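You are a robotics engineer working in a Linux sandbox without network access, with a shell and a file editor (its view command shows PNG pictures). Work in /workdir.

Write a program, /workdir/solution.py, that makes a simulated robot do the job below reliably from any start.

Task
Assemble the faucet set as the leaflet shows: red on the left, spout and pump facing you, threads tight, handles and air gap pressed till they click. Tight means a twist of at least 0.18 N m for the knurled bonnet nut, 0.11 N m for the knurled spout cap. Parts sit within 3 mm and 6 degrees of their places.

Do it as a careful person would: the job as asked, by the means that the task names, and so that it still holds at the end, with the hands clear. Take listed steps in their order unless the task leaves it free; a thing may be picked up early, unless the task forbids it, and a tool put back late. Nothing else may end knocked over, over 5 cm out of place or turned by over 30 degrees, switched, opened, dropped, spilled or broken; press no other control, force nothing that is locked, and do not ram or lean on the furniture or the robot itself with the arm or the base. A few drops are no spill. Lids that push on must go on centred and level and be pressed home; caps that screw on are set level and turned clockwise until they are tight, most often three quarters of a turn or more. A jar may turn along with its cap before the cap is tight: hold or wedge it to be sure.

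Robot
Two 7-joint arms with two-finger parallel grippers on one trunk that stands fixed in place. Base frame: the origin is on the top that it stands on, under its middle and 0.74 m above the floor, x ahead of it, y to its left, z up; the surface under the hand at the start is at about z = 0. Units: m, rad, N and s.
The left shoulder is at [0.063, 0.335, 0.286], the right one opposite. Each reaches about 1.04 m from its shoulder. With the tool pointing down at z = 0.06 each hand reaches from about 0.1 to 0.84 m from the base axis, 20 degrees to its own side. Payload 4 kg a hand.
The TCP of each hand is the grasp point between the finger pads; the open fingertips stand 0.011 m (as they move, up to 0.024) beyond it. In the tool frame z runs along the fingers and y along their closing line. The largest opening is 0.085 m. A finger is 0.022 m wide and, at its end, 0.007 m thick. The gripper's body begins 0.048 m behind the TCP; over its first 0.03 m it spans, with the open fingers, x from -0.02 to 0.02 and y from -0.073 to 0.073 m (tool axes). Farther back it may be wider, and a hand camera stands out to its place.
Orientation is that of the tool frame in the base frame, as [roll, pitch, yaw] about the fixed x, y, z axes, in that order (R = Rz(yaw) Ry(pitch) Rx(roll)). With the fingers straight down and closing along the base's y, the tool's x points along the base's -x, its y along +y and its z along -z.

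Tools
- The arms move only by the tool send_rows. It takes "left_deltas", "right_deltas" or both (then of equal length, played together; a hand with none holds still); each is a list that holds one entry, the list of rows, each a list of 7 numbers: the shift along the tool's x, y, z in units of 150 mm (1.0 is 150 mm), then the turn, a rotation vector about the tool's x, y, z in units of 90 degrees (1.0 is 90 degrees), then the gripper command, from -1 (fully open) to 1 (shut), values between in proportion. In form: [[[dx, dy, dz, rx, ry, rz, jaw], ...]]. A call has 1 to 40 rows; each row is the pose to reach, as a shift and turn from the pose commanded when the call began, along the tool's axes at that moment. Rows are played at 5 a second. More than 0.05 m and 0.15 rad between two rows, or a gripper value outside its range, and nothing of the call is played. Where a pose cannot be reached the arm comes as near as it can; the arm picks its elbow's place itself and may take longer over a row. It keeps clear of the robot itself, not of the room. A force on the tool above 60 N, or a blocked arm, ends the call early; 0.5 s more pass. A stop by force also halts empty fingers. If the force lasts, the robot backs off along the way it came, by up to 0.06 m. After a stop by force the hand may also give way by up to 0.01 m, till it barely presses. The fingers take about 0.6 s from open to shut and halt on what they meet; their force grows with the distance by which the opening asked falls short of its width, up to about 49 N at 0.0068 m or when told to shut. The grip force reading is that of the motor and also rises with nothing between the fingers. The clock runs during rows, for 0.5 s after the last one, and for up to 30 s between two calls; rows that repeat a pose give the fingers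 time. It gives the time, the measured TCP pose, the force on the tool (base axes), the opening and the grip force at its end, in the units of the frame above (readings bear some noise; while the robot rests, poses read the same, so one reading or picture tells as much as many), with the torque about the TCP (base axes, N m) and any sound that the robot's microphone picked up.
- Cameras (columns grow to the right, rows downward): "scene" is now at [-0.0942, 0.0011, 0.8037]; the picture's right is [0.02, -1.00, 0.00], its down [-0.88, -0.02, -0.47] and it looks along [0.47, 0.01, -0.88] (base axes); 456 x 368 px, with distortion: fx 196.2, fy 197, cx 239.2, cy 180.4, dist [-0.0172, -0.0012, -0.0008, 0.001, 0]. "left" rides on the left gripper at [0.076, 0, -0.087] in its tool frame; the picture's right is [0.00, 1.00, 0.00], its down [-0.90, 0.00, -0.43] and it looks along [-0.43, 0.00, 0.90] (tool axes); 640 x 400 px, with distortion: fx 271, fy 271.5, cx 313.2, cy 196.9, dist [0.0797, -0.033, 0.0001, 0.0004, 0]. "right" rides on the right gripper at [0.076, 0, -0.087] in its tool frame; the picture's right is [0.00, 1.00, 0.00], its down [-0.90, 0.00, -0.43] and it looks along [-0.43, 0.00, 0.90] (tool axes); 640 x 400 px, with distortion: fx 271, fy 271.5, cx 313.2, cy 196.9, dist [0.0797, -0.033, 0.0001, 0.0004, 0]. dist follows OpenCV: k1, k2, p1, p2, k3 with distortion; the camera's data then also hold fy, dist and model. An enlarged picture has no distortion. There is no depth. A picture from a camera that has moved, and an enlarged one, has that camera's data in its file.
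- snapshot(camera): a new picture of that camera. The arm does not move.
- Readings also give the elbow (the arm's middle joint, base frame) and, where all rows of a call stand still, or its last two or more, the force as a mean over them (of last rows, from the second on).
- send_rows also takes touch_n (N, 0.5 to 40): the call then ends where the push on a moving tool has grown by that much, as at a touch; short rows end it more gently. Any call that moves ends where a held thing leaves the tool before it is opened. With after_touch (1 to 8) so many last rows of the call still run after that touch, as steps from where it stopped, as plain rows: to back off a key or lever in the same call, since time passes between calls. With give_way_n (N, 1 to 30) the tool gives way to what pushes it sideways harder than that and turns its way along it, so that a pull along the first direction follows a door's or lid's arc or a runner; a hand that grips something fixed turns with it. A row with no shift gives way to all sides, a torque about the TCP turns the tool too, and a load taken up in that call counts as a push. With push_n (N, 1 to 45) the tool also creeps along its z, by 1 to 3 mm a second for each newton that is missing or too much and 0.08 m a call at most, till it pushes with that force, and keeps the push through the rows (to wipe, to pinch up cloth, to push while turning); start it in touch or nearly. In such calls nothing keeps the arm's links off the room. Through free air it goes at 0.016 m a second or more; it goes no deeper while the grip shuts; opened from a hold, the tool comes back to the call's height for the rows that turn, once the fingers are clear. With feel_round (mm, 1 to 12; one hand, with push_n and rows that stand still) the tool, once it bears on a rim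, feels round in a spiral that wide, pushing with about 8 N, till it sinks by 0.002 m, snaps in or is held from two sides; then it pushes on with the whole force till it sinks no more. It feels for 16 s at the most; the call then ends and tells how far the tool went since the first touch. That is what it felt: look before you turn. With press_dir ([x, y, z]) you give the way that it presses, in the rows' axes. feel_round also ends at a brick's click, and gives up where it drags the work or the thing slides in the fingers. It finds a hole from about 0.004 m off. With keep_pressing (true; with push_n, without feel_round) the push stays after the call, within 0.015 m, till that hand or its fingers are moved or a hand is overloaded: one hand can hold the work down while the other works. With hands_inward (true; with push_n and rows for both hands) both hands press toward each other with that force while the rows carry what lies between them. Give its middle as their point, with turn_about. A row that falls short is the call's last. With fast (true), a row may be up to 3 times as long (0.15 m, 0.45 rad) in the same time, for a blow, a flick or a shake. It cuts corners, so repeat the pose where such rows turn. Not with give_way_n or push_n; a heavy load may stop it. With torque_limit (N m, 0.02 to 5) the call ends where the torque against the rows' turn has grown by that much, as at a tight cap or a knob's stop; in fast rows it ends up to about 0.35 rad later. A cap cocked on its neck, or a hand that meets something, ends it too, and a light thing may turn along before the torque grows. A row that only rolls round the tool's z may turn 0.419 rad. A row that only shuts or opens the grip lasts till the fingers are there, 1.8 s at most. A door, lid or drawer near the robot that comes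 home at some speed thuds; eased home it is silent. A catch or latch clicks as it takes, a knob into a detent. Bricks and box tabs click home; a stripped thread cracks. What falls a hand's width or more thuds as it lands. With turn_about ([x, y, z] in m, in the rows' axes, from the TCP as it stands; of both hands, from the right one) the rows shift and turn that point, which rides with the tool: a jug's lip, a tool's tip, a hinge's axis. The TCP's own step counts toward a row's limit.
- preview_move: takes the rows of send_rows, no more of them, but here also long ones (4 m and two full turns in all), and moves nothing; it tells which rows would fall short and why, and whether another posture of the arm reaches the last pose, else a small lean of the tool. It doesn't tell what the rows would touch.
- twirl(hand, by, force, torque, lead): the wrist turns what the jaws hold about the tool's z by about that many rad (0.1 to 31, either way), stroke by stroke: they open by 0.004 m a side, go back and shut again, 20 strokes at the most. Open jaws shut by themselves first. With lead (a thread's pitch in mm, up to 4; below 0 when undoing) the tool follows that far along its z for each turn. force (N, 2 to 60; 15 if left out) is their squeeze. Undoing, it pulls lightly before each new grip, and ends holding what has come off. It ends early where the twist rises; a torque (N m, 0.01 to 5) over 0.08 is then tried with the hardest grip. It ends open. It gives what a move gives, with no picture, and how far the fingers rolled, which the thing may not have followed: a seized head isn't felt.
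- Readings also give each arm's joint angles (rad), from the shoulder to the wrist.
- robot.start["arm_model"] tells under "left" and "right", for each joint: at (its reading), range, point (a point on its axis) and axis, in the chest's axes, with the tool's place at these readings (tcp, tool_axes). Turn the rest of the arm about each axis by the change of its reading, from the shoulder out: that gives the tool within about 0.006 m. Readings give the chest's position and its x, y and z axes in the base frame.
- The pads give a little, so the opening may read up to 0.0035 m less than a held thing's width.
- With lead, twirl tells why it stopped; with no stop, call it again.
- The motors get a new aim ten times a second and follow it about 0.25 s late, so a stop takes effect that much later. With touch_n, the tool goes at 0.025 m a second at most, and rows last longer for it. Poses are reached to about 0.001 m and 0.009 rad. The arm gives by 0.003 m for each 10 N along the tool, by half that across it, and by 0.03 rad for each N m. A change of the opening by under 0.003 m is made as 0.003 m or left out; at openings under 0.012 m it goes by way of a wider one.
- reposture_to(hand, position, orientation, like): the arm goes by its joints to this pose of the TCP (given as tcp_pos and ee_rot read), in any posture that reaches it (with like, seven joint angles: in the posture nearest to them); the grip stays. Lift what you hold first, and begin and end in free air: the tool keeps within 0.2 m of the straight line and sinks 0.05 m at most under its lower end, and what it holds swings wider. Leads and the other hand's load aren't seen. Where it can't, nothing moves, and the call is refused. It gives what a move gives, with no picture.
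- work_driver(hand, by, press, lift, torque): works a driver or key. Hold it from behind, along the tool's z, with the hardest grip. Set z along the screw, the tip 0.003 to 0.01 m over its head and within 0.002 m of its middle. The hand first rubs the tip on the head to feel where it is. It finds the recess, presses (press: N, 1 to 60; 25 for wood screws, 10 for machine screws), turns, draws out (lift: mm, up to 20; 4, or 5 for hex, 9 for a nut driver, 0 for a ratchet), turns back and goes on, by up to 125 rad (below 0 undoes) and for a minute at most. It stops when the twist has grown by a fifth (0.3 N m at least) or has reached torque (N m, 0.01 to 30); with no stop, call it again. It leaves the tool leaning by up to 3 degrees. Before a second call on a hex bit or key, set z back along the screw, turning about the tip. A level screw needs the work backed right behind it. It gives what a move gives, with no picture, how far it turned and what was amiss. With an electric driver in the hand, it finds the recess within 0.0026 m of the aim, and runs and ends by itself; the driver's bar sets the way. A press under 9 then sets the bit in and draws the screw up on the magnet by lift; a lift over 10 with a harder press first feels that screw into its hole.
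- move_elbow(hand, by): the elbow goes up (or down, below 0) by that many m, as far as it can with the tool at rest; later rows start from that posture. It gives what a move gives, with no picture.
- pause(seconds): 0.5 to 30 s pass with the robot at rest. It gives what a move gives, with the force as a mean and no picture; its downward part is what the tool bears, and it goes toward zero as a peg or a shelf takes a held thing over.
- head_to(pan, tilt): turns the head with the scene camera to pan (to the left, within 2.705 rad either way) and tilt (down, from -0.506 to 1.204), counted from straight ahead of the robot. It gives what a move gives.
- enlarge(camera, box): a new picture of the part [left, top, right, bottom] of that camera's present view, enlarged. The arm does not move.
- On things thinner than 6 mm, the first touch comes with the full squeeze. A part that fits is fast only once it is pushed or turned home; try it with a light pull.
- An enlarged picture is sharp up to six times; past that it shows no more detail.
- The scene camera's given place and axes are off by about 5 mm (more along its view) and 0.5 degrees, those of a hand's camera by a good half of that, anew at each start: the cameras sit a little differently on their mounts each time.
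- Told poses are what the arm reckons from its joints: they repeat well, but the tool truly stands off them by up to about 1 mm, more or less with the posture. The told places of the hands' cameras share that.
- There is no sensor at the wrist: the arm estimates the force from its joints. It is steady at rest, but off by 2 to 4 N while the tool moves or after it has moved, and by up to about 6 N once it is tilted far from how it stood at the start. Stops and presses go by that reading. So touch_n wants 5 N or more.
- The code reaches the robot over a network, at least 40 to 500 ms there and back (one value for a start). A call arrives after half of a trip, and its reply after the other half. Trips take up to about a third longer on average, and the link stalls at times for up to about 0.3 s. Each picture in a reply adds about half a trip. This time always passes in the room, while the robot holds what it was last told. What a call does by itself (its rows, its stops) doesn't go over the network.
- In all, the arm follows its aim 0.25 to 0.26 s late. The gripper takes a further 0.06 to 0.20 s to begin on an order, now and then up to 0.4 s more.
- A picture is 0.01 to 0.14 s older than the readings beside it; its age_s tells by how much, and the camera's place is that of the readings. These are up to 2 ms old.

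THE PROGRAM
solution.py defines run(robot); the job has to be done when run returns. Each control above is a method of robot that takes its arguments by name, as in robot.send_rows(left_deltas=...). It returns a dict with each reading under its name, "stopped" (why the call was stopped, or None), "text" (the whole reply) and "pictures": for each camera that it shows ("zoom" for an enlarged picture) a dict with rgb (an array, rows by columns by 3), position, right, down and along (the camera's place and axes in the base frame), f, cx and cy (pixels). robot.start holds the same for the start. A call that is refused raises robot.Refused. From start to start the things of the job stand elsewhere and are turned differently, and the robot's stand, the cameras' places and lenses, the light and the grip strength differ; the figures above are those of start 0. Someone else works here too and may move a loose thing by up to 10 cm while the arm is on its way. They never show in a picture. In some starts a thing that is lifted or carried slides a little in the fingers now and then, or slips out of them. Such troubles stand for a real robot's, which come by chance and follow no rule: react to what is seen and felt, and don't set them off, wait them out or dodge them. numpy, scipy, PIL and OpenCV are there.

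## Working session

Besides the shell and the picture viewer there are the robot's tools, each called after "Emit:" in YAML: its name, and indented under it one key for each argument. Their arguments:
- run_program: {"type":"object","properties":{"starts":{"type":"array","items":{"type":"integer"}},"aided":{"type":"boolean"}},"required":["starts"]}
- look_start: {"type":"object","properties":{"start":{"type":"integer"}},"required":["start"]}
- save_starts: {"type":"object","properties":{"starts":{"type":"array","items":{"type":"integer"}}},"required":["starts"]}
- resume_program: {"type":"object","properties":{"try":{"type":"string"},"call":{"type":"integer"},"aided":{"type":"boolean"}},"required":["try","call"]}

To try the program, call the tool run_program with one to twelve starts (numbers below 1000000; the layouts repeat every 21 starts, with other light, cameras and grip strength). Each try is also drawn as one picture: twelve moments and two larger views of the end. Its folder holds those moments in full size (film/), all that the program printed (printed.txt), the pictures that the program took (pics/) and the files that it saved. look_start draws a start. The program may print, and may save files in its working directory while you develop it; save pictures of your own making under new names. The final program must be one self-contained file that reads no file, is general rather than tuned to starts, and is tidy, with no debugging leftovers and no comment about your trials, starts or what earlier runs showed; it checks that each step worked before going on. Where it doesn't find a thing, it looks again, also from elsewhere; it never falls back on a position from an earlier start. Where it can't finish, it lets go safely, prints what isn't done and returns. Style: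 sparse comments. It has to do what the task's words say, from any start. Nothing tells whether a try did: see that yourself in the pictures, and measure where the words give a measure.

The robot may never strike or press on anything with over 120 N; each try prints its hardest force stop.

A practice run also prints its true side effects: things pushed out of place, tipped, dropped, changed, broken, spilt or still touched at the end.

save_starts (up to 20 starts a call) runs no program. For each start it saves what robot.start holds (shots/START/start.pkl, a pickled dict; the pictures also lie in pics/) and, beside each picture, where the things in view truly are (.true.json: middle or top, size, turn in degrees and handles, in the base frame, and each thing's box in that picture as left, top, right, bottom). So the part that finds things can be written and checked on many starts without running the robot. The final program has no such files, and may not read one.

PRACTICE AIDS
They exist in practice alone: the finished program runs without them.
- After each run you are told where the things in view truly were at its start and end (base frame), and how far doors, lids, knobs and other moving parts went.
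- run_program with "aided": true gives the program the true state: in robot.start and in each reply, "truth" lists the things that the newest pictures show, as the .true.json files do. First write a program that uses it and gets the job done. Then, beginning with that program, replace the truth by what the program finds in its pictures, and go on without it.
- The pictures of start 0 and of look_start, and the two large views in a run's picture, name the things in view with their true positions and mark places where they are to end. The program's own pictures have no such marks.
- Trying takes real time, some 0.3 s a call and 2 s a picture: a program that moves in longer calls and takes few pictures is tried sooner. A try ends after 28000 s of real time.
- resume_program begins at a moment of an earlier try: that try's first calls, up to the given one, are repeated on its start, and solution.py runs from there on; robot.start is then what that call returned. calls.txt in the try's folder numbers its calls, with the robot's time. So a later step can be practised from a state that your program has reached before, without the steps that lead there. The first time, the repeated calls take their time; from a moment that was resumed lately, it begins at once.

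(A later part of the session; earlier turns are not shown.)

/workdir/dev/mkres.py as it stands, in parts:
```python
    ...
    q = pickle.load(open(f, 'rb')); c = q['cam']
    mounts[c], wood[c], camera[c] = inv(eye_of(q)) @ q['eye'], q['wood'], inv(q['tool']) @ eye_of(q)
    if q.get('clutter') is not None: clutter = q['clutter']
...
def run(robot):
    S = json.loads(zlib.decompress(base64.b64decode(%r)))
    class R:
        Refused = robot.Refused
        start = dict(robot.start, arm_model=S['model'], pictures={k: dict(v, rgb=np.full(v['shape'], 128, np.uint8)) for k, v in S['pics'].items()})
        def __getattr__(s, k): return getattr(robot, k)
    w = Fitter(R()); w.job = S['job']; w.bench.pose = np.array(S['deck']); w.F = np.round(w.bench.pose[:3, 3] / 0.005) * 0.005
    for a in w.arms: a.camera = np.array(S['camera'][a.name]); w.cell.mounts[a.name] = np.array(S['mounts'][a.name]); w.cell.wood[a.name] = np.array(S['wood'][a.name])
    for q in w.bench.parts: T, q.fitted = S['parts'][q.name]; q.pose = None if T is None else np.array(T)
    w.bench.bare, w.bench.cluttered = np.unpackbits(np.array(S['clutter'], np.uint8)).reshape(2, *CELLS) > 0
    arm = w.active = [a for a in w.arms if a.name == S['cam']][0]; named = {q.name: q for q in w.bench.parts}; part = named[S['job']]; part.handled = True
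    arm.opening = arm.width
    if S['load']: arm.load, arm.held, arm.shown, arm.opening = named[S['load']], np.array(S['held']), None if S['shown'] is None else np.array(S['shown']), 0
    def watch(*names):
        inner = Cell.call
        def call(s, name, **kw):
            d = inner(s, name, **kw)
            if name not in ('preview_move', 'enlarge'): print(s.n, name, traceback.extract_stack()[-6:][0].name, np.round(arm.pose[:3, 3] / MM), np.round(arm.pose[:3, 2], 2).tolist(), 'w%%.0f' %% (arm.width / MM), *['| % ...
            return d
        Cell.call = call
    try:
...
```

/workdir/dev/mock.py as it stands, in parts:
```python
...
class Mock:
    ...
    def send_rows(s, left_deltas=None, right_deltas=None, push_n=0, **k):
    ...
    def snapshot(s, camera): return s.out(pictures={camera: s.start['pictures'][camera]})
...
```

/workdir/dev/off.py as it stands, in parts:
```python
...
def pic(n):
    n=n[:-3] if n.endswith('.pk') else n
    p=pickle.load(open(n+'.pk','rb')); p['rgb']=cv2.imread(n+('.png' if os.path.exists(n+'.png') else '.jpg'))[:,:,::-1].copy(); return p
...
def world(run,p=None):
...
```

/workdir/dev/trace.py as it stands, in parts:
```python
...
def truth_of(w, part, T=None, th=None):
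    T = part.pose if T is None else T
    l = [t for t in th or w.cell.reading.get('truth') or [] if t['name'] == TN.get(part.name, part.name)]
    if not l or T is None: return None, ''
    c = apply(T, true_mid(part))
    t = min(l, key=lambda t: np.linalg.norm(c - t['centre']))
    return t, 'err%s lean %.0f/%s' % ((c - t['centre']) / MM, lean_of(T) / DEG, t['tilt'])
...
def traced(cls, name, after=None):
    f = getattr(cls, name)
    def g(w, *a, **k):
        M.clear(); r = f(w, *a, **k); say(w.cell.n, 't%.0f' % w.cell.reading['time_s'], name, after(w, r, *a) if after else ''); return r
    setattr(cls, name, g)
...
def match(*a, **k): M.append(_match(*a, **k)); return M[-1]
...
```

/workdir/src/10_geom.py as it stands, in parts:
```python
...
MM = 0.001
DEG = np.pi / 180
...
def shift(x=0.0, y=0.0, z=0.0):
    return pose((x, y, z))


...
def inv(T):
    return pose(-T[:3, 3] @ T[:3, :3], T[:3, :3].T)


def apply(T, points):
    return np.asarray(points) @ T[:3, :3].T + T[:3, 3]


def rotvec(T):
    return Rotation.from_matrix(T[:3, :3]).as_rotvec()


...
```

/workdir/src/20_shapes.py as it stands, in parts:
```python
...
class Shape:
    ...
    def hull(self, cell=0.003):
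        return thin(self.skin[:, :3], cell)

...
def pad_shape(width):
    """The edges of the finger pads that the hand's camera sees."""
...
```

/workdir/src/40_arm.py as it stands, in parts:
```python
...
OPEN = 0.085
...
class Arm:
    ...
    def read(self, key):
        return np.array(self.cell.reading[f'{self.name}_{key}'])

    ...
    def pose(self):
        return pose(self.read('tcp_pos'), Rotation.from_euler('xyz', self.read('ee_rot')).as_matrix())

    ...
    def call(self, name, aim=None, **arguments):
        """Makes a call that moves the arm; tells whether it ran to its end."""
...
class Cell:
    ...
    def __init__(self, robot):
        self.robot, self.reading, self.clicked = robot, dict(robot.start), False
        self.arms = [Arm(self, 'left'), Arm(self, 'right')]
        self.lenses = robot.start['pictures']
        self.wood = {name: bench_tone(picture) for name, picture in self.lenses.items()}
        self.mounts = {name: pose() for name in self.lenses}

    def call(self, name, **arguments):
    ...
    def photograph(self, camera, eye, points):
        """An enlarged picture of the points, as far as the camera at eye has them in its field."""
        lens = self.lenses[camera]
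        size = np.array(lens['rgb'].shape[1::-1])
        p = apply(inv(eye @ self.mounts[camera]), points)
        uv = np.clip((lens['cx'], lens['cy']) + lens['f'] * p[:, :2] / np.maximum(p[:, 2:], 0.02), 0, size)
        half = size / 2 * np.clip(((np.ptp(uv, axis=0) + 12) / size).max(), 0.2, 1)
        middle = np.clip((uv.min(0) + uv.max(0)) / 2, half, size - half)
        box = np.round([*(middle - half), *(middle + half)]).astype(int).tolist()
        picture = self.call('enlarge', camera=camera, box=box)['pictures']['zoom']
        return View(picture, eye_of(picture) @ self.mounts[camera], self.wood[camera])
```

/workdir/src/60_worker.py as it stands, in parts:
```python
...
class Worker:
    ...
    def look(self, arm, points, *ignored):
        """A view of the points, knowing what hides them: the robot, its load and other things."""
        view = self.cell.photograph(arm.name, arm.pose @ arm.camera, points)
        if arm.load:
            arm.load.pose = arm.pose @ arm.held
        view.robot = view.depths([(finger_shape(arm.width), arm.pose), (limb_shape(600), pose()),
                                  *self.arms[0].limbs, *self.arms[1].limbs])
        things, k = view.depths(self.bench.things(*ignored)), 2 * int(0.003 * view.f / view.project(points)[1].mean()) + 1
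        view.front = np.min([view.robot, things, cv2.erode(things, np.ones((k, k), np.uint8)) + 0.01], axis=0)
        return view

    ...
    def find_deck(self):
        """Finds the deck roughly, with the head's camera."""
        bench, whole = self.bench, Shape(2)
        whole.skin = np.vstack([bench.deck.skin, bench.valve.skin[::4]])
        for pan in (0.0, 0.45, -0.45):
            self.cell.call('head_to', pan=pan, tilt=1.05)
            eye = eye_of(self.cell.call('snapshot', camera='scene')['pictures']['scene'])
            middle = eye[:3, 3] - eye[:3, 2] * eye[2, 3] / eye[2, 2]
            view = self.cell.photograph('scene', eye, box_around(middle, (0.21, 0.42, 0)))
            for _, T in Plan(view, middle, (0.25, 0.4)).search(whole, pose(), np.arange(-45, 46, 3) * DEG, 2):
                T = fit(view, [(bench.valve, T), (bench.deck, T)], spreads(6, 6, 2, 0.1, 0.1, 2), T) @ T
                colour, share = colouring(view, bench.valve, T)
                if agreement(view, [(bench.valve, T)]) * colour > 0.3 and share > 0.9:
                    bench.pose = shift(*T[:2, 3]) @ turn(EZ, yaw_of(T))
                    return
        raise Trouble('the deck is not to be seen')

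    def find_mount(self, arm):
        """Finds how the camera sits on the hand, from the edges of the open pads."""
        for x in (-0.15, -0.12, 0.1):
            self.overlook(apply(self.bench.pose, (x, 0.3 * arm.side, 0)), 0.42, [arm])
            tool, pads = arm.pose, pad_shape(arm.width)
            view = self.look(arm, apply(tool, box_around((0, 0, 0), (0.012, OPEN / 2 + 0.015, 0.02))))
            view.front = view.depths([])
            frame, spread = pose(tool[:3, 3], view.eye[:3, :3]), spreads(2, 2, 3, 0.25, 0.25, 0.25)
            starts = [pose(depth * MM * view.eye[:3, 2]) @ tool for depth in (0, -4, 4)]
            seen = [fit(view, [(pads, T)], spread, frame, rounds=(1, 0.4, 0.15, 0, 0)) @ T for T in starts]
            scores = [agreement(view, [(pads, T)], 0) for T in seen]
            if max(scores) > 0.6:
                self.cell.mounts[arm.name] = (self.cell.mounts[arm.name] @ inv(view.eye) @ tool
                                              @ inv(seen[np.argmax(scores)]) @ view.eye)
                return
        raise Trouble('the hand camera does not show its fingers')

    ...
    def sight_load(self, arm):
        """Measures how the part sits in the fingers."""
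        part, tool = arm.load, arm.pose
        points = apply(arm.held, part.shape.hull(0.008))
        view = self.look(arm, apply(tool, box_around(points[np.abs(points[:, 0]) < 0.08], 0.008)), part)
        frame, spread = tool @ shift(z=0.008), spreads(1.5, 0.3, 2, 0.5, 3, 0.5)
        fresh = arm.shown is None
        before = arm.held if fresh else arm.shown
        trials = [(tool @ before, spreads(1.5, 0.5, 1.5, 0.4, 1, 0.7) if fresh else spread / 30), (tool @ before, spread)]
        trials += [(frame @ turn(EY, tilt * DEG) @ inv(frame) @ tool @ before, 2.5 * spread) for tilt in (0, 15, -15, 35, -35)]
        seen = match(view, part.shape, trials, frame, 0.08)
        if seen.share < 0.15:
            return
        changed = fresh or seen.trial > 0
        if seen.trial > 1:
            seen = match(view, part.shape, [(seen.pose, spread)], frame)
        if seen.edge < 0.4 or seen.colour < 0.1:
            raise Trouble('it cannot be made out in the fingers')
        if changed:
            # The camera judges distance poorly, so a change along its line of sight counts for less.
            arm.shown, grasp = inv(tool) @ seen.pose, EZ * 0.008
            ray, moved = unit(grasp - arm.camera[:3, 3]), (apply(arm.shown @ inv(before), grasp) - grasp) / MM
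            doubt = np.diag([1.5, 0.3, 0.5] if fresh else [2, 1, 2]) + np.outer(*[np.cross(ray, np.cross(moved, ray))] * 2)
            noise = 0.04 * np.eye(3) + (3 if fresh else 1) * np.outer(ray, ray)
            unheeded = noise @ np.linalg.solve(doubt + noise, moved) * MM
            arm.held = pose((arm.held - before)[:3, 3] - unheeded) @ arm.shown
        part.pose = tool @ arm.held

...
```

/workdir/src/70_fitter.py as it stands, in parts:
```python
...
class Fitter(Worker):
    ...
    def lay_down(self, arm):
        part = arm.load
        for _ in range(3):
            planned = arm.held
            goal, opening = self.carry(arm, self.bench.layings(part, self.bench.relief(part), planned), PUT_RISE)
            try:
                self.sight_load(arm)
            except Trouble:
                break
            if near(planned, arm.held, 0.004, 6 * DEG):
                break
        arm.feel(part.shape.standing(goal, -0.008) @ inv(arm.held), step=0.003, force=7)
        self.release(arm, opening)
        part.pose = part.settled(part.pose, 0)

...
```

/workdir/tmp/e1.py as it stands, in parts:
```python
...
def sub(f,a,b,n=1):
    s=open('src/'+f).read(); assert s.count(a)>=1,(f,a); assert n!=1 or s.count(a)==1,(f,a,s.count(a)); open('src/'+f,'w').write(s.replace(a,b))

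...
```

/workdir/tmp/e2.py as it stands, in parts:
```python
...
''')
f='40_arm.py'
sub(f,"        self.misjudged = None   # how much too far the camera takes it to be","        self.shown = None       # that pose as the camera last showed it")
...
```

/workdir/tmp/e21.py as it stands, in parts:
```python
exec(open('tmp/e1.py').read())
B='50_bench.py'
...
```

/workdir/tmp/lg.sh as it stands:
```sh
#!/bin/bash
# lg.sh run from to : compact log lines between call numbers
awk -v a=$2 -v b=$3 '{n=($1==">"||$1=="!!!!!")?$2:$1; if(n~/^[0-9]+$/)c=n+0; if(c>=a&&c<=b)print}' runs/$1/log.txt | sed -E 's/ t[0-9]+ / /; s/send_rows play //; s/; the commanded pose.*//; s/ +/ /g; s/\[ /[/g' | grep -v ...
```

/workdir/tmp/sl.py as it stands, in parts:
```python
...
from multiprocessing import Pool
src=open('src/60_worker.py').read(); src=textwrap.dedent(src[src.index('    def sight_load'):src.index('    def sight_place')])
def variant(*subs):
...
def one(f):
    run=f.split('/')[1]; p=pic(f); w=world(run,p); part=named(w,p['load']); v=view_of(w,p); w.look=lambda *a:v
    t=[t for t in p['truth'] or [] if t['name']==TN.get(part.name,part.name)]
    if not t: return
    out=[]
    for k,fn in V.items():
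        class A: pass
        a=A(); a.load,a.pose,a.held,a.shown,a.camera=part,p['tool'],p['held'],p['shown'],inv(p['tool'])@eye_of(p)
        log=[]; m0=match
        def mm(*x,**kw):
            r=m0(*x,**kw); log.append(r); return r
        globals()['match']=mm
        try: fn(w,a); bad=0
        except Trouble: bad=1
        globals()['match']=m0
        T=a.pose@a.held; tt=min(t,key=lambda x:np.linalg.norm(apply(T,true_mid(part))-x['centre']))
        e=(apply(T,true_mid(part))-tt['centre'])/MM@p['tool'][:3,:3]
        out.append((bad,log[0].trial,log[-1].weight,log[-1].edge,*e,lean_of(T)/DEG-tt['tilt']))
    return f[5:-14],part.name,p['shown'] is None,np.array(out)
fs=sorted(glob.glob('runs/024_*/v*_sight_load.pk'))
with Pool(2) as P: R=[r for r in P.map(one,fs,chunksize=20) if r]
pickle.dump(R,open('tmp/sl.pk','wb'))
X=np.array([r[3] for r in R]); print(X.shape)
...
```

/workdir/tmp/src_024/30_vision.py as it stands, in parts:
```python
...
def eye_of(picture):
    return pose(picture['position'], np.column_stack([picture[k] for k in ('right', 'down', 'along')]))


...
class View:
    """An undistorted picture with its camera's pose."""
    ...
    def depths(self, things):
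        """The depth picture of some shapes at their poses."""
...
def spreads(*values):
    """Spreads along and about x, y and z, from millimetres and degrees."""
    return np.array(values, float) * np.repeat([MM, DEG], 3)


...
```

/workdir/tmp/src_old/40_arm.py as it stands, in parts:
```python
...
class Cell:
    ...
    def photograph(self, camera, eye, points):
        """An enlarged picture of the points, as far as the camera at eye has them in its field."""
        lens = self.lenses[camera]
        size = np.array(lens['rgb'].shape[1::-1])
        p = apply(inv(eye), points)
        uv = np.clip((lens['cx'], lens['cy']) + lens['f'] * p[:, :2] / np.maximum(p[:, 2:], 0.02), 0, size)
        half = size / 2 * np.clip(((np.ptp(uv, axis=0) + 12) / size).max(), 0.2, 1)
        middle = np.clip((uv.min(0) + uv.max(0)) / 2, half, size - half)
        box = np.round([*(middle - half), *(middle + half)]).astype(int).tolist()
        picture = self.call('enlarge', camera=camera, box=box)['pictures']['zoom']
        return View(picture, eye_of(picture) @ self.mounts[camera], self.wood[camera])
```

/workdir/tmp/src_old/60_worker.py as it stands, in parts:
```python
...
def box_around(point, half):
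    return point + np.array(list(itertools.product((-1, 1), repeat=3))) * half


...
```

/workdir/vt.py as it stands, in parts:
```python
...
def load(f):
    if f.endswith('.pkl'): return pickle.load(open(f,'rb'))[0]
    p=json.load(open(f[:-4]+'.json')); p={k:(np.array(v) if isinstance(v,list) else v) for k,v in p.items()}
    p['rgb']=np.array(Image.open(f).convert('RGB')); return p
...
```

```bash
cd /workdir && cat > tmp/sl4.py <<'EOF'
exec(open('dev/off.py').read())
for run in sorted(glob.glob('runs/024_*'))[:12]:
    ps=[pickle.load(open(f,'rb')) for f in sorted(glob.glob(run+'/v*.pk'))]
    for cam in ('left','right'):
        q=[p for p in ps if p['cam']==cam]
        A=np.vstack([np.hstack([p['tool'][:3,:3],np.eye(3)]) for p in q]); b=np.concatenate([np.array(p['position'])-p['tool'][:3,3] for p in q])
        x=np.linalg.lstsq(A,b,rcond=None)[0]; r=(A@x-b)/MM
        C0=inv(q[0]['tool'])@eye_of(q[0])
        rv=np.concatenate([rotvec(eye_of(p)@inv(p['tool']@C0)) for p in q]); y=np.linalg.lstsq(A,rv,rcond=None)[0]
        print(run[-3:],cam[0],len(q),'tool',x[:3]/MM,'base',x[3:]/MM,'res %.2f'%r.std(),'| rot base',y[3:]/DEG,'res %.3f'%((A@y-rv).std()/DEG))
EOF
python3 tmp/sl4.py
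```

```text
124 l 195 tool [ 76.34   0.02 -86.69] base [ 0.8  -0.01 -0.32] res 0.33 | rot base [-0.05  0.08 -0.01] res 0.069
124 r 220 tool [ 76.29   0.06 -86.62] base [-0.15  1.99 -1.16] res 0.28 | rot base [-0.05  0.1  -0.  ] res 0.057
125 l 111 tool [ 76.32  -0.04 -86.61] base [-0.37  0.4  -0.2 ] res 0.25 | rot base [-0.01  0.03  0.03] res 0.041
125 r 50 tool [ 76.38   0.01 -87.06] base [-1.02 -1.23 -1.39] res 0.27 | rot base [-0.    0.   -0.06] res 0.041
128 l 87 tool [ 76.27   0.   -86.75] base [ 0.45  0.36 -0.27] res 0.23 | rot base [0.04 0.03 0.05] res 0.045
128 r 91 tool [ 76.34   0.02 -86.71] base [-0.92  1.06 -0.92] res 0.24 | rot base [0.04 0.05 0.08] res 0.044
129 l 103 tool [ 76.37  -0.02 -86.6 ] base [ 0.01  0.74 -0.26] res 0.26 | rot base [0.11 0.08 0.02] res 0.046
129 r 63 tool [ 76.26  -0.02 -86.8 ] base [-1.93 -0.19 -1.28] res 0.28 | rot base [ 0.09  0.07 -0.07] res 0.047
130 l 66 tool [ 76.28   0.   -86.89] base [-0.42 -0.12 -0.43] res 0.29 | rot base [-0.02 -0.    0.07] res 0.051
130 r 113 tool [ 76.27   0.07 -86.68] base [ 0.7  -1.29 -0.83] res 0.25 | rot base [-0.03  0.01  0.02] res 0.047
132 l 107 tool [ 76.36  -0.04 -86.82] base [-0.29  0.56 -0.41] res 0.24 | rot base [-0.07 -0.04 -0.04] res 0.042
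132 r 111 tool [ 76.34  -0.04 -86.62] base [-1.34 -1.   -0.93] res 0.21 | rot base [-0.07 -0.04 -0.02] res 0.045
133 l 137 tool [ 76.34   0.01 -86.73] base [-0.52  0.47 -0.36] res 0.23 | rot base [0.01 0.02 0.09] res 0.043
133 r 162 tool [ 76.17  -0.   -86.3 ] base [-0.99 -1.68 -1.16] res 0.20 | rot base [0.02 0.02 0.08] res 0.051
136 l 76 tool [ 76.39   0.07 -86.65] base [ 0.33 -0.5  -0.27] res 0.26 | rot base [-0.04 -0.05  0.03] res 0.059
136 r 107 tool [ 76.3   -0.02 -86.69] base [ 1.42  0.97 -1.01] res 0.26 | rot base [-0.04 -0.04  0.02] res 0.049
138 l 124 tool [ 76.33  -0.07 -86.58] base [-0.43 -0.09 -0.07] res 0.26 | rot base [ 0.09 -0.09 -0.03] res 0.044
138 r 72 tool [ 76.31  -0.   -86.71] base [ 0.4  -1.24 -0.76] res 0.26 | rot base [ 0.09 -0.09 -0.03] res 0.048
141 l 121 tool [ 76.29  -0.03 -86.48] base [-0.26 -0.41 -0.09] res 0.31 | rot base [-0.11 -0.06 -0.05] res 0.053
141 r 234 tool [ 76.29   0.04 -86.55] base [ 1.46 -0.81 -0.85] res 0.29 | rot base [-0.11 -0.07 -0.03] res 0.058
142 l 115 tool [ 76.33  -0.03 -86.62] base [ 0.37  0.36 -0.16] res 0.23 | rot base [-0.04  0.1  -0.04] res 0.051
142 r 60 tool [ 76.28  -0.01 -86.83] base [-0.97  0.71 -0.95] res 0.24 | rot base [-0.05  0.1  -0.08] res 0.063
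143 l 66 tool [ 76.29  -0.02 -86.77] base [-0.35  0.5  -0.38] res 0.21 | rot base [ 0.02  0.05 -0.06] res 0.042
143 r 95 tool [ 76.27  -0.   -86.63] base [-1.19 -1.13 -0.9 ] res 0.20 | rot base [ 0.01  0.04 -0.08] res 0.039
```

```bash
cd /workdir && cat >> dev/off.py <<'EOF'
@functools.cache
def rigid(run,cam):
    """calibrated camera in the tool frame, for runs made with the told camera places"""
    m=None
    for f in sorted(glob.glob('/workdir/runs/%s/v*.pk'%run)):
        q=pickle.load(open(f,'rb'))
        if q['cam']!=cam: continue
        if 'find_mount' in f: m=q
        elif m is not None: return inv(q['tool'])@q['eye'] if int(run[:3])>24 else inv(m['tool'])@eye_of(m)@inv(eye_of(q))@q['eye']
EOF
python3 - <<'EOF'
s=open('tmp/sl.py').read()
s=s.replace("p=pic(f); w=world(run,p);","p=pic(f); p['eye']=p['tool']@rigid(run,p['cam']); p['held'][1,3]*=1; w=world(run,p);")
s=s.replace("fs=sorted(glob.glob('runs/024_*/v*_sight_load.pk'))","fs=[f for f in sorted(glob.glob('runs/024_*/v*_sight_load.pk')) if pickle.load(open(f,'rb'))['shown'] is None]")
s=s.replace("tmp/sl.pk","tmp/slr.pk")
s+="""
O={r[0]:r[3] for r in pickle.load(open('tmp/sl.pk','rb'))}; X0=np.array([O[r[0]] for r in R])
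for i,k in enumerate(V):
    x=X0[:,i]; print('told eye',k,'trial>0',(x[:,1]>0).sum(),'trial>1',(x[:,1]>1).sum(),'w %.2f e %.3f'%(x[:,2].mean(),x[:,3].mean()),'rms',np.sqrt((x[:,4:]**2).mean(0)))
"""
open('tmp/slr.py','w').write(s)
EOF
OMP_NUM_THREADS=1 timeout 575 python3 tmp/slr.py 2>&1 | tail -30
```

```text
(157, 3, 8)
old bad 0.0 trial>0 2 trial>1 2 w 8.49 e 0.958 rms [0.93 0.61 1.   0.36] lean>3 0 lean>6 0
y1 bad 0.0 trial>0 2 trial>1 2 w 8.49 e 0.958 rms [0.93 0.61 1.   0.37] lean>3 0 lean>6 0
y1.5 bad 0.0 trial>0 2 trial>1 2 w 8.49 e 0.959 rms [0.92 0.61 1.05 0.93] lean>3 1 lean>6 1
024_start132/v0437 spout cap True | #4 w3.7 y0.9 l1 | #4 w3.7 y0.9 l1 | #4 w3.6 y0.2 l11
told eye old trial>0 23 trial>1 23 w 8.26 e 0.942 rms [2.03 1.29 1.27 4.04]
told eye y1 trial>0 6 trial>1 6 w 8.47 e 0.956 rms [1.63 1.49 0.93 0.41]
told eye y1.5 trial>0 2 trial>1 2 w 8.52 e 0.958 rms [1.63 1.53 0.93 0.44]
```

```bash
cd /workdir && cat > tmp/ed.py <<'EOF'
exec(open('tmp/e1.py').read())
A,W='40_arm.py','60_worker.py'
sub(A,"        self.mounts = {name: pose() for name in self.lenses}\n","")
sub(A,"p = apply(inv(eye @ self.mounts[camera]), points)","p = apply(inv(eye), points)")
sub(A,"""        picture = self.call('enlarge', camera=camera, box=box)['pictures']['zoom']
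        return View(picture, eye_of(picture) @ self.mounts[camera], self.wood[camera])
""","""        return self.call('enlarge', camera=camera, box=box)['pictures']['zoom']
""")
sub(W,"""        view = self.cell.photograph(arm.name, arm.pose @ arm.camera, points)
""","""        picture = self.cell.photograph(arm.name, arm.pose @ arm.camera, points)
        view = View(picture, arm.pose @ arm.camera, self.cell.wood[arm.name])
""")
sub(W,"""            view = self.cell.photograph('scene', eye, box_around(middle, (0.21, 0.42, 0)))
""","""            view = View(self.cell.photograph('scene', eye, box_around(middle, (0.21, 0.42, 0))), eye, self.cell.wood['scene'])
""")
sub(W,"""                self.cell.mounts[arm.name] = (self.cell.mounts[arm.name] @ inv(view.eye) @ tool
                                              @ inv(seen[np.argmax(scores)]) @ view.eye)
""","""                arm.camera = inv(seen[np.argmax(scores)]) @ view.eye
""")
sub(W,"""            tool, pads = arm.pose, pad_shape(arm.width)
            view = self.look(arm, apply(tool, box_around((0, 0, 0), (0.012, OPEN / 2 + 0.015, 0.02))))
            view.front = view.depths([])
""","""            view = self.look(arm, apply(arm.pose, box_around((0, 0, 0), (0.012, OPEN / 2 + 0.015, 0.02))))
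            view.front, tool, pads = view.depths([]), arm.pose, pad_shape(arm.width)
""")
sub(W,"""        part, tool = arm.load, arm.pose
        points = apply(arm.held, part.shape.hull(0.008))
        view = self.look(arm, apply(tool, box_around(points[np.abs(points[:, 0]) < 0.08], 0.008)), part)
        frame, spread = tool @ shift(z=0.008), spreads(1.5, 0.3, 2, 0.5, 3, 0.5)
""","""        part = arm.load
        points = apply(arm.held, part.shape.hull(0.008))
        view, tool = self.look(arm, apply(arm.pose, box_around(points[np.abs(points[:, 0]) < 0.08], 0.008)), part), arm.pose
        frame, spread = tool @ shift(z=0.008), spreads(1.5, 0.5, 2, 0.5, 3, 0.5)
""")
sub(W,"spreads(1.5, 0.5, 1.5, 0.4, 1, 0.7) if fresh","spreads(1.5, 0.7, 1.5, 0.4, 1, 0.7) if fresh")
sub(W,"""        changed = fresh or seen.trial > 0
        if seen.trial > 1:
            seen = match(view, part.shape, [(seen.pose, spread)], frame)
""","""        changed = fresh or seen.trial > 0
        if seen.trial > 1:
            seen = match(view, part.shape, [(seen.pose, spread)], frame)
            changed = seen.weight > 3
""")
s=open('dev/mkres.py').read()
s=s.replace("mounts[c], wood[c], camera[c] = inv(eye_of(q)) @ q['eye'], q['wood'], inv(q['tool']) @ eye_of(q)","wood[c], camera[c] = q['wood'], rigid(run, c)")
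s=s.replace(" w.cell.mounts[a.name] = np.array(S['mounts'][a.name]);","")
open('dev/mkres.py','w').write(s)
EOF
python3 tmp/ed.py; grep -n "mounts\|photograph" dev/*.py src/*.py | cut -c1-220; cat dev/t6.py; sed -n 1,22p dev/trace.py | cut -c1-200
```

```text
dev/mkres.py:6:files = sorted(glob.glob('/workdir/runs/%s/v*.pk' % run)); mounts, wood, camera, clutter = {}, {}, {}, None
dev/mkres.py:14:state = L(dict(model=s['arm_model'], pics=pics, mounts=mounts, wood=wood, camera=camera, deck=p['deck'], parts=p['parts'], cam=p['cam'], load=p['load'], held=p['held'], shown=p['shown'], job=p['job'], clu
dev/t5.py:2:    v = w.cell.photograph(arm.name, arm.pose @ arm.camera, pts); p = dict(w.cell.last); n = 'b_' + name.replace(' ', '_')
dev/trace.py:48:traced(Worker, 'find_mount', lambda w, r, a: '%s %s %s %.2f' % (a.name, w.cell.mounts[a.name][:3, 3] / MM, rotvec(w.cell.mounts[a.name]) / DEG * 10, A[0]))
src/40_arm.py:185:    def photograph(self, camera, eye, points):
src/60_worker.py:77:        picture = self.cell.photograph(arm.name, arm.pose @ arm.camera, points)
src/60_worker.py:113:            view = View(self.cell.photograph('scene', eye, box_around(middle, (0.21, 0.42, 0))), eye, self.cell.wood['scene'])
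class Late(BaseException): pass
_c2 = Cell.call
def _timed(s, name, **kw):
    if s.reading['time_s'] > 4500: raise Late()
    return _c2(s, name, **kw)
Cell.call = _timed
def run(robot):
    w = begin(robot)
    try: w.work()
    except Late: print('LATE')
    except Exception: say(traceback.format_exc()); print(traceback.format_exc()[-300:])
    finally: print('real %.0f sim %.0f' % (time.time() - T0, w.cell.reading['time_s']), [p.name for p in w.bench.parts if not p.fitted])
import time, pickle, sys, traceback
np.set_printoptions(precision=1, suppress=True, linewidth=200)
LOG = open('log.txt', 'w'); T0 = time.time()
def say(*a): print(*a, file=LOG, flush=True)
def extra(d):
    return ' | '.join(l[:170] for l in d['text'].split('\n') if not l.startswith(('time_s', 'left_', 'right_', 'chest', 'head pan', 'left joints', 'right joints', 'stops so far')))
_call = Cell.call
def call(s, name, **kw):
    s.n = getattr(s, 'n', 0) + 1
    d = _call(s, name, **kw); e = extra(d)
    e = e.replace('the force on the tool changed by as much as was asked', 'touch').replace("; the commanded pose now lies on the row's line, as far along as the tool got", '')
    if name == 'enlarge': s.last = d['pictures']['zoom']
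    elif e and e != 'every row is in reach' and name not in ('snapshot', 'head_to') or name == 'reposture_to': say('    >', s.n, name, *[f.name for f in traceback.extract_stack()[-5:-7:-1]], e[:330])
    return d
Cell.call = call
def truth_of(w, part, T=None, th=None):
    T = part.pose if T is None else T
    l = [t for t in th or w.cell.reading.get('truth') or [] if t['name'] == TN.get(part.name, part.name)]
    if not l or T is None: return None, ''
    c = apply(T, true_mid(part))
    t = min(l, key=lambda t: np.linalg.norm(c - t['centre']))
    return t, 'err%s lean %.0f/%s' % ((c - t['centre']) / MM, lean_of(T) / DEG, t['tilt'])
```

```bash
cd /workdir && cat > tmp/ed.py <<'EOF'
exec(open('tmp/e1.py').read())
sub('60_worker.py',"""            view = View(self.cell.photograph('scene', eye, box_around(middle, (0.21, 0.42, 0))), eye, self.cell.wood['scene'])
""","""            picture = self.cell.photograph('scene', eye, box_around(middle, (0.21, 0.42, 0)))
            view = View(picture, eye_of(picture), self.cell.wood['scene'])
""")
s=open('dev/trace.py').read()
s=s.replace("w.cell.mounts[a.name][:3, 3] / MM, rotvec(w.cell.mounts[a.name]) / DEG * 10","a.camera[:3, 3] / MM, rotvec(a.camera) / DEG")
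s+="""
traced(Worker, 'sight_leaning', lambda w, r, p: 'None' if r is None else truth_of(w, p, r)[1])
traced(Fitter, 'guide', lambda w, r, p, *g: truth_of(w, p)[1])
"""
open('dev/trace.py','w').write(s)
EOF
python3 tmp/ed.py; sed -n 36,47p dev/trace.py | cut -c1-200; python3 dev/mkres.py 024_start124 665 "watch('soap pump','soap pump collar')
part.fitted=False
w.persist('soap pump', w.install, part)
w.review()"; tail -3 solution.py
```

```text
    def g(w, *a, **k):
        M.clear(); r = f(w, *a, **k); say(w.cell.n, 't%.0f' % w.cell.reading['time_s'], name, after(w, r, *a) if after else ''); return r
    setattr(cls, name, g)
def tilt(T): return np.arccos(-T[2, 2]) / DEG
_match = match; M = []; _agree = agreement; A = [0]
def match(*a, **k): M.append(_match(*a, **k)); return M[-1]
def agreement(*a): A[0] = _agree(*a); return A[0]
def lk(): return 'like ' + ' / '.join('%.2f %.2f %.2f w%.1f #%d' % (m.edge, m.colour, m.share, m.weight, m.trial) for m in M[:1] + M[1:][-2:])
def true_at(w, part):
    t = truth_of(w, part, w.bench.place(part))[0]
    return t and 'TRUE %s yaw %s tilt %s z %s' % ((np.array(t['centre']) - w.F) / MM, t['yaw'], t['tilt'], t['foot_top_z'])
traced(Worker, 'find_deck', lambda w, r: ((w.bench.pose[:3, 3] - w.F) / MM, round(yaw_of(w.bench.pose) / DEG, 2), round(A[0], 2)))
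        w.review()
    except Trouble as e: print('TROUBLE', e)
    except Exception: print(traceback.format_exc()[-600:])
```

Emit:
resume_program:
  try: "024_start124"
  call: 665
  aided: true

```text
start 124: the program ran to its end; ended at 2143 s after 273 calls; force stops 0; side effects: none; picture: runs/033_start124/film.png
truly, at the start (base frame, m): hot cartridge middle [0.244, 0.072, 0.032], turned -154.0 degrees; cold cartridge middle [0.464, -0.107, 0.032], turned -31.0 degrees; deck plate middle [0.147, -0.092, 0.01], turned 61.0 degrees; swivel spout middle [0.436, -0.485, 0.056], turned -90.0 degrees; soap pump collar middle [0.471, -0.039, 0.018], turned 139.0 degrees; soap pump middle [0.509, 0.355, 0.009], turned 173.0 degrees; knurled bonnet nut middle [0.562, 0.336, 0.009], turned 122.0 degrees; hot faucet handle middle [0.49, 0.148, 0.034], turned -120.0 degrees; cold faucet handle middle [0.426, -0.415, 0.034], turned -77.0 degrees; knurled spout cap middle [0.38, -0.668, 0.012], turned 49.0 degrees; air gap cap middle [0.284, 0.298, 0.009], turned -145.0 degrees; air gap cover middle [0.186, -0.332, 0.023], turned -17.0 degrees; leaflet middle [0.672, -0.131, 0.133], turned -82.0 degrees
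truly, at the end (base frame, m): deck plate middle [0.365, -0.101, 0.094], turned -89.0 degrees; swivel spout middle [0.283, -0.1, 0.151], turned -90.0 degrees; soap pump collar middle [0.364, 0.078, 0.084], turned 25.0 degrees; soap pump middle [0.334, 0.077, 0.082], turned -89.0 degrees; hot faucet handle middle [0.365, 0.0, 0.139], turned 0.0 degrees; cold faucet handle middle [0.365, -0.201, 0.139], turned -90.0 degrees; knurled spout cap middle [0.365, -0.1, 0.181], turned -139.0 degrees; air gap cover middle [0.365, -0.278, 0.111], turned 29.0 degrees; pocket screw box middle [0.5, 0.46, 0.038], turned 5.0 degrees; leaflet middle [0.672, -0.131, 0.133], turned -82.0 degrees
7.] [0.12, 0.24, -0.96] w40 | 26.0 0 [0.066, 0.102] | -28.0 90 [-0.01, 0.028]
237 send_rows feel [211.  41.  28.] [0.12, 0.23, -0.97] w40 | 26.0 0 [0.066, 0.102] | -28.0 90 [-0.01, 0.028]
238 send_rows fetch [211.  41.  29.] [0.13, 0.23, -0.97] w25 | 26.0 0 [0.066, 0.102] | -28.0 90 [-0.009, 0.027]
239 send_rows go [211.  41.  32.] [0.13, 0.23, -0.97] w25 | 26.0 0 [0.066, 0.102] | -28.0 90 [-0.006, 0.031]
240 send_rows go [211.  40.  68.] [0.13, 0.23, -0.97] w25 | 26.0 0 [0.066, 0.102] | -28.0 90 [0.03, 0.067]
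242 send_rows move [211.  41.  68.] [0.13, 0.23, -0.97] w25 | 26.0 0 [0.066, 0.102] | -28.0 90 [0.03, 0.067]
244 send_rows move [367.  94. 263.] [-0.12, -0.96, -0.26] w25 | 26.0 0 [0.066, 0.102] | -90.0 0 [0.175, 0.285]
247 send_rows go [368.  95. 211.] [-0.12, -0.96, -0.26] w25 | 26.0 0 [0.066, 0.102] | -88.0 1 [0.122, 0.232]
248 send_rows feel [368.  95. 196.] [-0.12, -0.96, -0.26] w25 | 26.0 0 [0.066, 0.102] | -88.0 1 [0.106, 0.216]
251 send_rows go [367.  95. 212.] [-0.12, -0.97, -0.23] w25 | 26.0 0 [0.066, 0.102] | -88.0 1 [0.123, 0.233]
252 send_rows feel [368.  94. 197.] [-0.12, -0.97, -0.23] w25 | 26.0 0 [0.066, 0.102] | -88.0 1 [0.108, 0.218]
255 send_rows feel [368.  95. 128.] [-0.12, -0.97, -0.23] w25 | 26.0 0 [0.066, 0.102] | -88.0 1 [0.04, 0.149]
256 send_rows feel [368.  95. 118.] [-0.12, -0.97, -0.22] w25 | 26.0 0 [0.066, 0.102] | -88.0 1 [0.029, 0.139]
257 send_rows sink [368.  95. 119.] [-0.12, -0.96, -0.23] w25 | 25.0 0 [0.066, 0.102] | -88.0 1 [0.03, 0.139]
259 send_rows duck [367.  92. 118.] [-0.12, -0.97, -0.23] w52 | 25.0 0 [0.066, 0.102] | -89.0 1 [0.027, 0.137]
260 send_rows feel [367.  92. 102.] [-0.12, -0.97, -0.23] w52 | 25.0 0 [0.066, 0.102] | -89.0 0 [0.027, 0.136]
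261 send_rows feel [378. 179. 123.] [-0.12, -0.97, -0.23] w52 | 25.0 0 [0.066, 0.102] | -89.0 0 [0.027, 0.136]
262 send_rows move [378. 179. 124.] [-0.12, -0.97, -0.23] w52 | 25.0 0 [0.066, 0.102] | -89.0 0 [0.027, 0.136]
264 send_rows move [358. 130. 238.] [0.0, -0.22, -0.98] w85 | 25.0 0 [0.066, 0.102] | -89.0 0 [0.027, 0.136]
266 send_rows move [358. 131. 238.] [0.0, -0.22, -0.98] w85 | 25.0 0 [0.066, 0.102] | -89.0 0 [0.027, 0.136]
268 send_rows move [340. -56. 282.] [-0.11, -0.18, -0.98] w85 | 25.0 0 [0.066, 0.102] | -89.0 0 [0.027, 0.136]
270 send_rows move [341. -56. 282.] [-0.11, -0.18, -0.98] w85 | 25.0 0 [0.066, 0.102] | -89.0 0 [0.027, 0.136]
272 send_rows move [359. 131. 238.] [0.0, -0.21, -0.98] w85 | 25.0 0 [0.066, 0.102] | -89.0 0 [0.027, 0.136]
```

```bash
cd /workdir && head -60 runs/033_start124/printed.txt | cut -c1-170; grep -E 'sight_leaning|guide|!!!!!|=====' runs/033_start124/log.txt | cut -c1-170
```

```text
1 send_rows move [415.  84. 242.] [-0.23, 0.0, -0.97] w85 | -113.0 35 [0.067, 0.124] | 123.0 31 [0.044, 0.184]
3 send_rows move [393. 124. 221.] [-0.11, -0.2, -0.97] w85 | -113.0 35 [0.067, 0.124] | 123.0 31 [0.044, 0.184]
5 send_rows move [394. 124. 221.] [-0.11, -0.2, -0.97] w85 | -113.0 35 [0.067, 0.124] | 123.0 31 [0.044, 0.184]
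7 send_rows move [420.  77. 221.] [-0.23, 0.0, -0.97] w85 | -113.0 35 [0.067, 0.124] | 123.0 31 [0.044, 0.184]
9 send_rows move [420.  77. 221.] [-0.23, 0.0, -0.97] w85 | -113.0 35 [0.067, 0.124] | 123.0 31 [0.044, 0.184]
11 send_rows move [394. 125. 248.] [-0.11, -0.2, -0.97] w85 | -113.0 35 [0.067, 0.124] | 123.0 31 [0.044, 0.184]
13 send_rows move [394. 124. 248.] [-0.11, -0.2, -0.97] w85 | -113.0 35 [0.067, 0.124] | 123.0 31 [0.044, 0.184]
15 send_rows move [378.  55. 256.] [-0.08, 0.17, -0.98] w85 | -113.0 35 [0.067, 0.124] | 123.0 31 [0.044, 0.184]
17 send_rows come_over [378.  55. 256.] [-0.08, 0.17, -0.98] w17 | -113.0 35 [0.067, 0.124] | 123.0 31 [0.044, 0.184]
18 send_rows go [378.  55. 214.] [-0.08, 0.17, -0.98] w17 | -113.0 35 [0.067, 0.124] | 123.0 31 [0.044, 0.184]
19 send_rows feel [375.  60. 176.] [-0.09, 0.17, -0.98] w17 | -113.0 35 [0.067, 0.124] | 123.0 31 [0.044, 0.184]
20 send_rows guide [375.  60. 177.] [-0.09, 0.17, -0.98] w8 | -112.0 35 [0.067, 0.124] | 124.0 31 [0.044, 0.184]
21 send_rows g [409. 100. 151.] [-0.44, -0.23, -0.87] w8 | -109.0 0 [0.066, 0.102] | 118.0 2 [0.029, 0.141]
22 send_rows release [409. 100. 152.] [-0.44, -0.23, -0.87] w18 | -109.0 0 [0.066, 0.102] | 118.0 0 [0.027, 0.136]
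23 send_rows draw_back [425. 108. 182.] [-0.44, -0.23, -0.87] w18 | -109.0 0 [0.066, 0.102] | 118.0 0 [0.027, 0.136]
24 send_rows move [425. 108. 182.] [-0.44, -0.23, -0.87] w18 | -109.0 0 [0.066, 0.102] | 118.0 0 [0.027, 0.136]
26 send_rows move [426.  80. 238.] [-0.23, 0.0, -0.97] w85 | -109.0 0 [0.066, 0.102] | 118.0 0 [0.027, 0.136]
28 send_rows move [426.  80. 238.] [-0.23, 0.0, -0.97] w85 | -109.0 0 [0.066, 0.102] | 118.0 0 [0.027, 0.136]
30 send_rows move [394. 124. 222.] [-0.12, -0.19, -0.97] w85 | -109.0 0 [0.066, 0.102] | 118.0 0 [0.027, 0.136]
32 send_rows move [394. 124. 222.] [-0.12, -0.19, -0.97] w85 | -109.0 0 [0.066, 0.102] | 118.0 0 [0.027, 0.136]
34 send_rows move [420.  76. 222.] [-0.23, -0.01, -0.97] w85 | -109.0 0 [0.066, 0.102] | 118.0 0 [0.027, 0.136]
soap pump: it does not sit right
36 send_rows release [420.  76. 222.] [-0.23, -0.01, -0.97] w85 | -109.0 0 [0.066, 0.102] | 118.0 0 [0.027, 0.136]
37 send_rows draw_back [428.  77. 256.] [-0.23, -0.01, -0.97] w85 | -109.0 0 [0.066, 0.102] | 118.0 0 [0.027, 0.136]
38 send_rows move [428.  77. 256.] [-0.23, -0.01, -0.97] w85 | -109.0 0 [0.066, 0.102] | 118.0 0 [0.027, 0.136]
40 send_rows move [401. 128. 239.] [-0.12, -0.19, -0.97] w85 | -109.0 0 [0.066, 0.102] | 118.0 0 [0.027, 0.136]
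42 send_rows move [401. 127. 239.] [-0.12, -0.19, -0.97] w85 | -109.0 0 [0.066, 0.102] | 118.0 0 [0.027, 0.136]
44 send_rows move [420.  76. 249.] [-0.23, -0.0, -0.97] w85 | -109.0 0 [0.066, 0.102] | 118.0 0 [0.027, 0.136]
46 send_rows move [420.  77. 249.] [-0.23, -0.0, -0.97] w85 | -109.0 0 [0.066, 0.102] | 118.0 0 [0.027, 0.136]
48 send_rows move [375.  92. 214.] [-0.14, -0.24, -0.96] w85 | -109.0 0 [0.066, 0.102] | 118.0 0 [0.027, 0.136]
50 send_rows come_over [375.  92. 214.] [-0.14, -0.24, -0.96] w36 | -109.0 0 [0.066, 0.102] | 118.0 0 [0.027, 0.136]
51 send_rows go [376.  91. 173.] [-0.15, -0.24, -0.96] w36 | -109.0 0 [0.066, 0.102] | 118.0 0 [0.027, 0.136]
52 send_rows feel [371.  83. 134.] [-0.14, -0.23, -0.96] w36 | -109.0 0 [0.066, 0.102] | 118.0 0 [0.027, 0.136]
53 send_rows guide [371.  83. 134.] [-0.14, -0.23, -0.96] w25 | -105.0 0 [0.066, 0.102] | 119.0 1 [0.026, 0.137]
54 send_rows g [371.  83. 139.] [-0.14, -0.22, -0.97] w25 | -105.0 0 [0.066, 0.102] | 119.0 1 [0.031, 0.141]
55 send_rows release [371.  83. 139.] [-0.14, -0.21, -0.97] w36 | -101.0 10 [0.076, 0.122] | 164.0 10 [0.043, 0.165]
56 send_rows draw_back [375.  90. 173.] [-0.14, -0.21, -0.97] w36 | -20.0 150 [0.082, 0.14] | 115.0 170 [0.029, 0.151]
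57 send_rows move [376.  90. 182.] [-0.14, -0.21, -0.97] w36 | 82.0 90 [-0.006, 0.044] | -28.0 90 [-0.01, 0.028]
59 send_rows move [400. 128. 238.] [-0.11, -0.2, -0.97] w85 | 82.0 90 [-0.006, 0.044] | -28.0 90 [-0.01, 0.028]
61 send_rows move [400. 128. 238.] [-0.11, -0.2, -0.97] w85 | 82.0 90 [-0.006, 0.044] | -28.0 90 [-0.01, 0.028]
63 send_rows move [426.  80. 238.] [-0.22, -0.0, -0.97] w85 | 82.0 90 [-0.006, 0.044] | -28.0 90 [-0.01, 0.028]
soap pump: it does not sit right
65 send_rows release [426.  80. 238.] [-0.22, -0.0, -0.97] w85 | 82.0 90 [-0.006, 0.044] | -28.0 90 [-0.01, 0.028]
66 send_rows draw_back [434.  80. 273.] [-0.22, -0.0, -0.98] w85 | 82.0 90 [-0.006, 0.044] | -28.0 90 [-0.01, 0.028]
67 send_rows move [434.  81. 273.] [-0.22, -0.0, -0.97] w85 | 82.0 90 [-0.006, 0.044] | -28.0 90 [-0.01, 0.028]
69 send_rows move [393. 125. 249.] [-0.11, -0.19, -0.97] w85 | 82.0 90 [-0.006, 0.044] | -28.0 90 [-0.01, 0.028]
71 send_rows move [393. 124. 249.] [-0.11, -0.19, -0.97] w85 | 82.0 90 [-0.006, 0.044] | -28.0 90 [-0.01, 0.028]
73 send_rows move [199. 619. 421.] [0.0, 0.0, -1.0] w85 | 82.0 90 [-0.006, 0.044] | -28.0 90 [-0.01, 0.028]
74 send_rows move [199. 619. 421.] [0.0, 0.0, -1.0] w85 | 82.0 90 [-0.006, 0.044] | -28.0 90 [-0.01, 0.028]
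76 send_rows move [199. 619. 421.] [0.0, 0.0, -1.0] w85 | 82.0 90 [-0.006, 0.044] | -28.0 90 [-0.01, 0.028]
77 send_rows move [199. 619. 421.] [0.0, 0.0, -1.0] w85 | 82.0 90 [-0.006, 0.044] | -28.0 90 [-0.01, 0.028]
79 send_rows move [199. 619. 421.] [0.0, 0.0, -1.0] w85 | 82.0 90 [-0.006, 0.044] | -28.0 90 [-0.01, 0.028]
81 send_rows move [199. 619. 421.] [0.0, 0.0, -1.0] w85 | 82.0 90 [-0.006, 0.044] | -28.0 90 [-0.01, 0.028]
83 send_rows move [199. 619. 421.] [0.0, 0.0, -1.0] w85 | 82.0 90 [-0.006, 0.044] | -28.0 90 [-0.01, 0.028]
85 send_rows move [199. 619. 421.] [0.0, 0.0, -1.0] w85 | 82.0 90 [-0.006, 0.044] | -28.0 90 [-0.01, 0.028]
87 send_rows move [199. 619. 421.] [0.0, 0.0, -1.0] w85 | 82.0 90 [-0.006, 0.044] | -28.0 90 [-0.01, 0.028]
94 send_rows move [199. 619. 421.] [0.0, 0.0, -1.0] w85 | 82.0 90 [-0.006, 0.044] | -28.0 90 [-0.01, 0.028]
101 send_rows move [199. 619. 421.] [0.0, 0.0, -1.0] w85 | 82.0 90 [-0.006, 0.044] | -28.0 90 [-0.01, 0.028]
108 send_rows move [199. 619. 421.] [0.0, 0.0, -1.0] w85 | 82.0 90 [-0.006, 0.044] | -28.0 90 [-0.01, 0.028]
115 send_rows move [199. 619. 421.] [0.0, 0.0, -1.0] w85 | 82.0 90 [-0.006, 0.044] | -28.0 90 [-0.01, 0.028]
===== soap pump real 9
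12 t1629 sight_leaning err[ 0.6  0.9 -3.9] lean 33/31
27 t1670 guide err[-0.5 -1.1 -0.5] lean 0/0
!!!!! 35 soap pump it does not sit right
===== soap pump real 66
45 t1698 sight_leaning err[ 0.6 -1.1 -3.8] lean 1/0
!!!!! 64 soap pump it does not sit right
===== soap pump real 116
70 t1756 sight_leaning None
===== pump collar real 128
===== soap pump real 458
```

```bash
cd /workdir && sed -n '712,724p' runs/033_start124/calls.txt | cut -c1-250; tmp/lg.sh 033_start124 1 64 XXX 230 | head -30; tmp/lg.sh 024_start133 806 826 XXX 200; sed -n '806,815p' runs/024_start133/calls.txt | cut -c1-200
```

```text
712 1711.0 s preview_move
713 1714.5 s send_rows
714 1714.9 s enlarge
715 1717.1 s send_rows
716 1718.7 s send_rows
717 1721.9 s send_rows
718 1723.2 s send_rows
719 1732.1 s send_rows
720 1733.6 s send_rows
721 1735.1 s send_rows
722 1736.7 s send_rows
723 1737.3 s preview_move
724 1739.6 s send_rows
8 inspect False like 0.51 0.61 0.50 w2.1 #3 / 0.55 0.65 0.47 w2.4 #3 off [-4.8 -4.6 14.9] lean 10.4 yaw 90.7 TRUE [-5. 172. 95.] yaw -113.0 tilt 35 z [0.067, 0.124]
12 sight_leaning err[0.6 0.9 -3.9] lean 33/31
16 sight_place shift [0.9 -1. -0. ] 0.84
19 reach_in miss [0.1 -0.3 0. ]
27 inspect True like 0.98 0.97 1.00 w9.0 #0 / 0.98 0.97 1.00 w9.0 #0 off [-0.5 -0.4 -2.2] lean 0.2 yaw -152.9 TRUE [28. 193. 82.] yaw 118.0 tilt 0 z [0.027, 0.136]
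27 guide err[-0.5 -1.1 -0.5] lean 0/0
35 inspect False like 0.94 0.70 0.05 w5.5 #0 / 0.97 1.00 0.06 w5.4 #0 off [0.8 0.7 -1.3] lean 0.1 yaw -0.0 TRUE [1. 179. 84.] yaw -109.0 tilt 0 z [0.066, 0.102]
!!!!! 35 soap pump it does not sit right
===== soap pump real 66
41 inspect True like 0.99 1.00 1.00 w8.8 #0 / 0.99 1.00 1.00 w8.7 #0 off [-0.9 -0.4 -1.8] lean 0.1 yaw -152.9 TRUE [28. 193. 82.] yaw 118.0 tilt 0 z [0.027, 0.136]
45 sight_leaning err[0.6 -1.1 -3.8] lean 1/0
49 sight_place shift [2.1 -0.6 -0. ] 0.77
52 reach_in miss [-0.3 -0.4 0.3]
64 inspect False like 0.44 0.53 1.00 w0.8 #0 / 0.43 0.54 1.00 w0.9 #0 / 0.44 0.55 1.00 w1.0 #0 off [-0.7 -2.1 -0.2] lean 0.3 yaw -153.9 TRUE [-166. 185. 9.] yaw -28.0 tilt 90 z [-0.01, 0.028]
!!!!! 64 soap pump it does not sit right
===== soap pump real 116
806 sight_place shift [-1. 0.4 0.1] 0.73
809 load w25.5 moved [-0. -0. 0.] [0. 0. 0.] like 0.86 0.88 0.74 w6.2 #0 err[-0.8 0.6 0.6] lean 0/0
810 sight_place shift [-1.4 0. 0.3] 0.73
 feel went [0.9 -0.2 -67.5] tip 105.4 foot 40.6 F [2. 2.7 1.6] [15. 4. 7.]
 feel went [0.2 -0.3 -11.1] tip 94.3 foot 29.6 F [2.3 3.5 7.1] [22. 12. 25.]
814 load w25.5 moved [9.3 -0.7 -2.2] [-0.2 35. -1.7] like 0.48 0.71 0.45 w0.5 #5 / 0.48 0.71 0.44 w0.4 #0 err[8.4 14.6 -5.6] lean 35/1
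814 sink True tilt 76 off [27.2 39.9 -5.2] F [2.4 3.5 7.1] TRUE [-26. 193. 84.] yaw -120.0 tilt 1 z [0.029, 0.139]
817 duck tilt 76 tcp z 115
825 inspect False like 0.37 0.98 1.00 w-0.1 #0 / 0.39 0.97 1.00 w0.1 #0 / 0.40 0.97 1.00 w0.1 #0 off [-1.2 0.6 -0.1] lean 0.2 yaw -23.4 TRUE [-22. 176. 106.] yaw -79.0 tilt 25 z [0.038, 0.174]
806 1365.8 s send_rows
807 1368.2 s send_rows
808 1369.0 s send_rows
809 1369.0 s enlarge
810 1370.7 s send_rows
811 1372.0 s send_rows
812 1373.2 s send_rows
813 1374.8 s send_rows
814 1375.1 s preview_move
815 1381.1 s send_rows
```

```bash
cd /workdir && cat > tmp/mini.py <<'EOF'
import numpy as np
def run(robot):
    def show(tag,d):
        t=d.get('truth') or robot.snapshot(camera='left').get('truth')
        print(tag,np.round(np.array(d['left_tcp_pos'])*1000,1),d['left_wrist_force'],d['left_wrist_torque'],d['left_grip_width'],d['left_finger_force'],*['| %s %s %s %s'%(x['centre'],x['yaw'],x['tilt'],x['foot_top_z']) for x in t if x['name'] in('soap pump','soap pump collar')])
    def rows(w,n=1,**k): return robot.send_rows(left_deltas=[[[0,0,0,0,0,0,1-2*w/85]]*n],**k)
    show('start',robot.start)
    BODY
EOF
sed 's/BODY/show("open",rows(36)); show("wait",rows(36,5))/' tmp/mini.py > solution.py
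```

```text
(no output)
```

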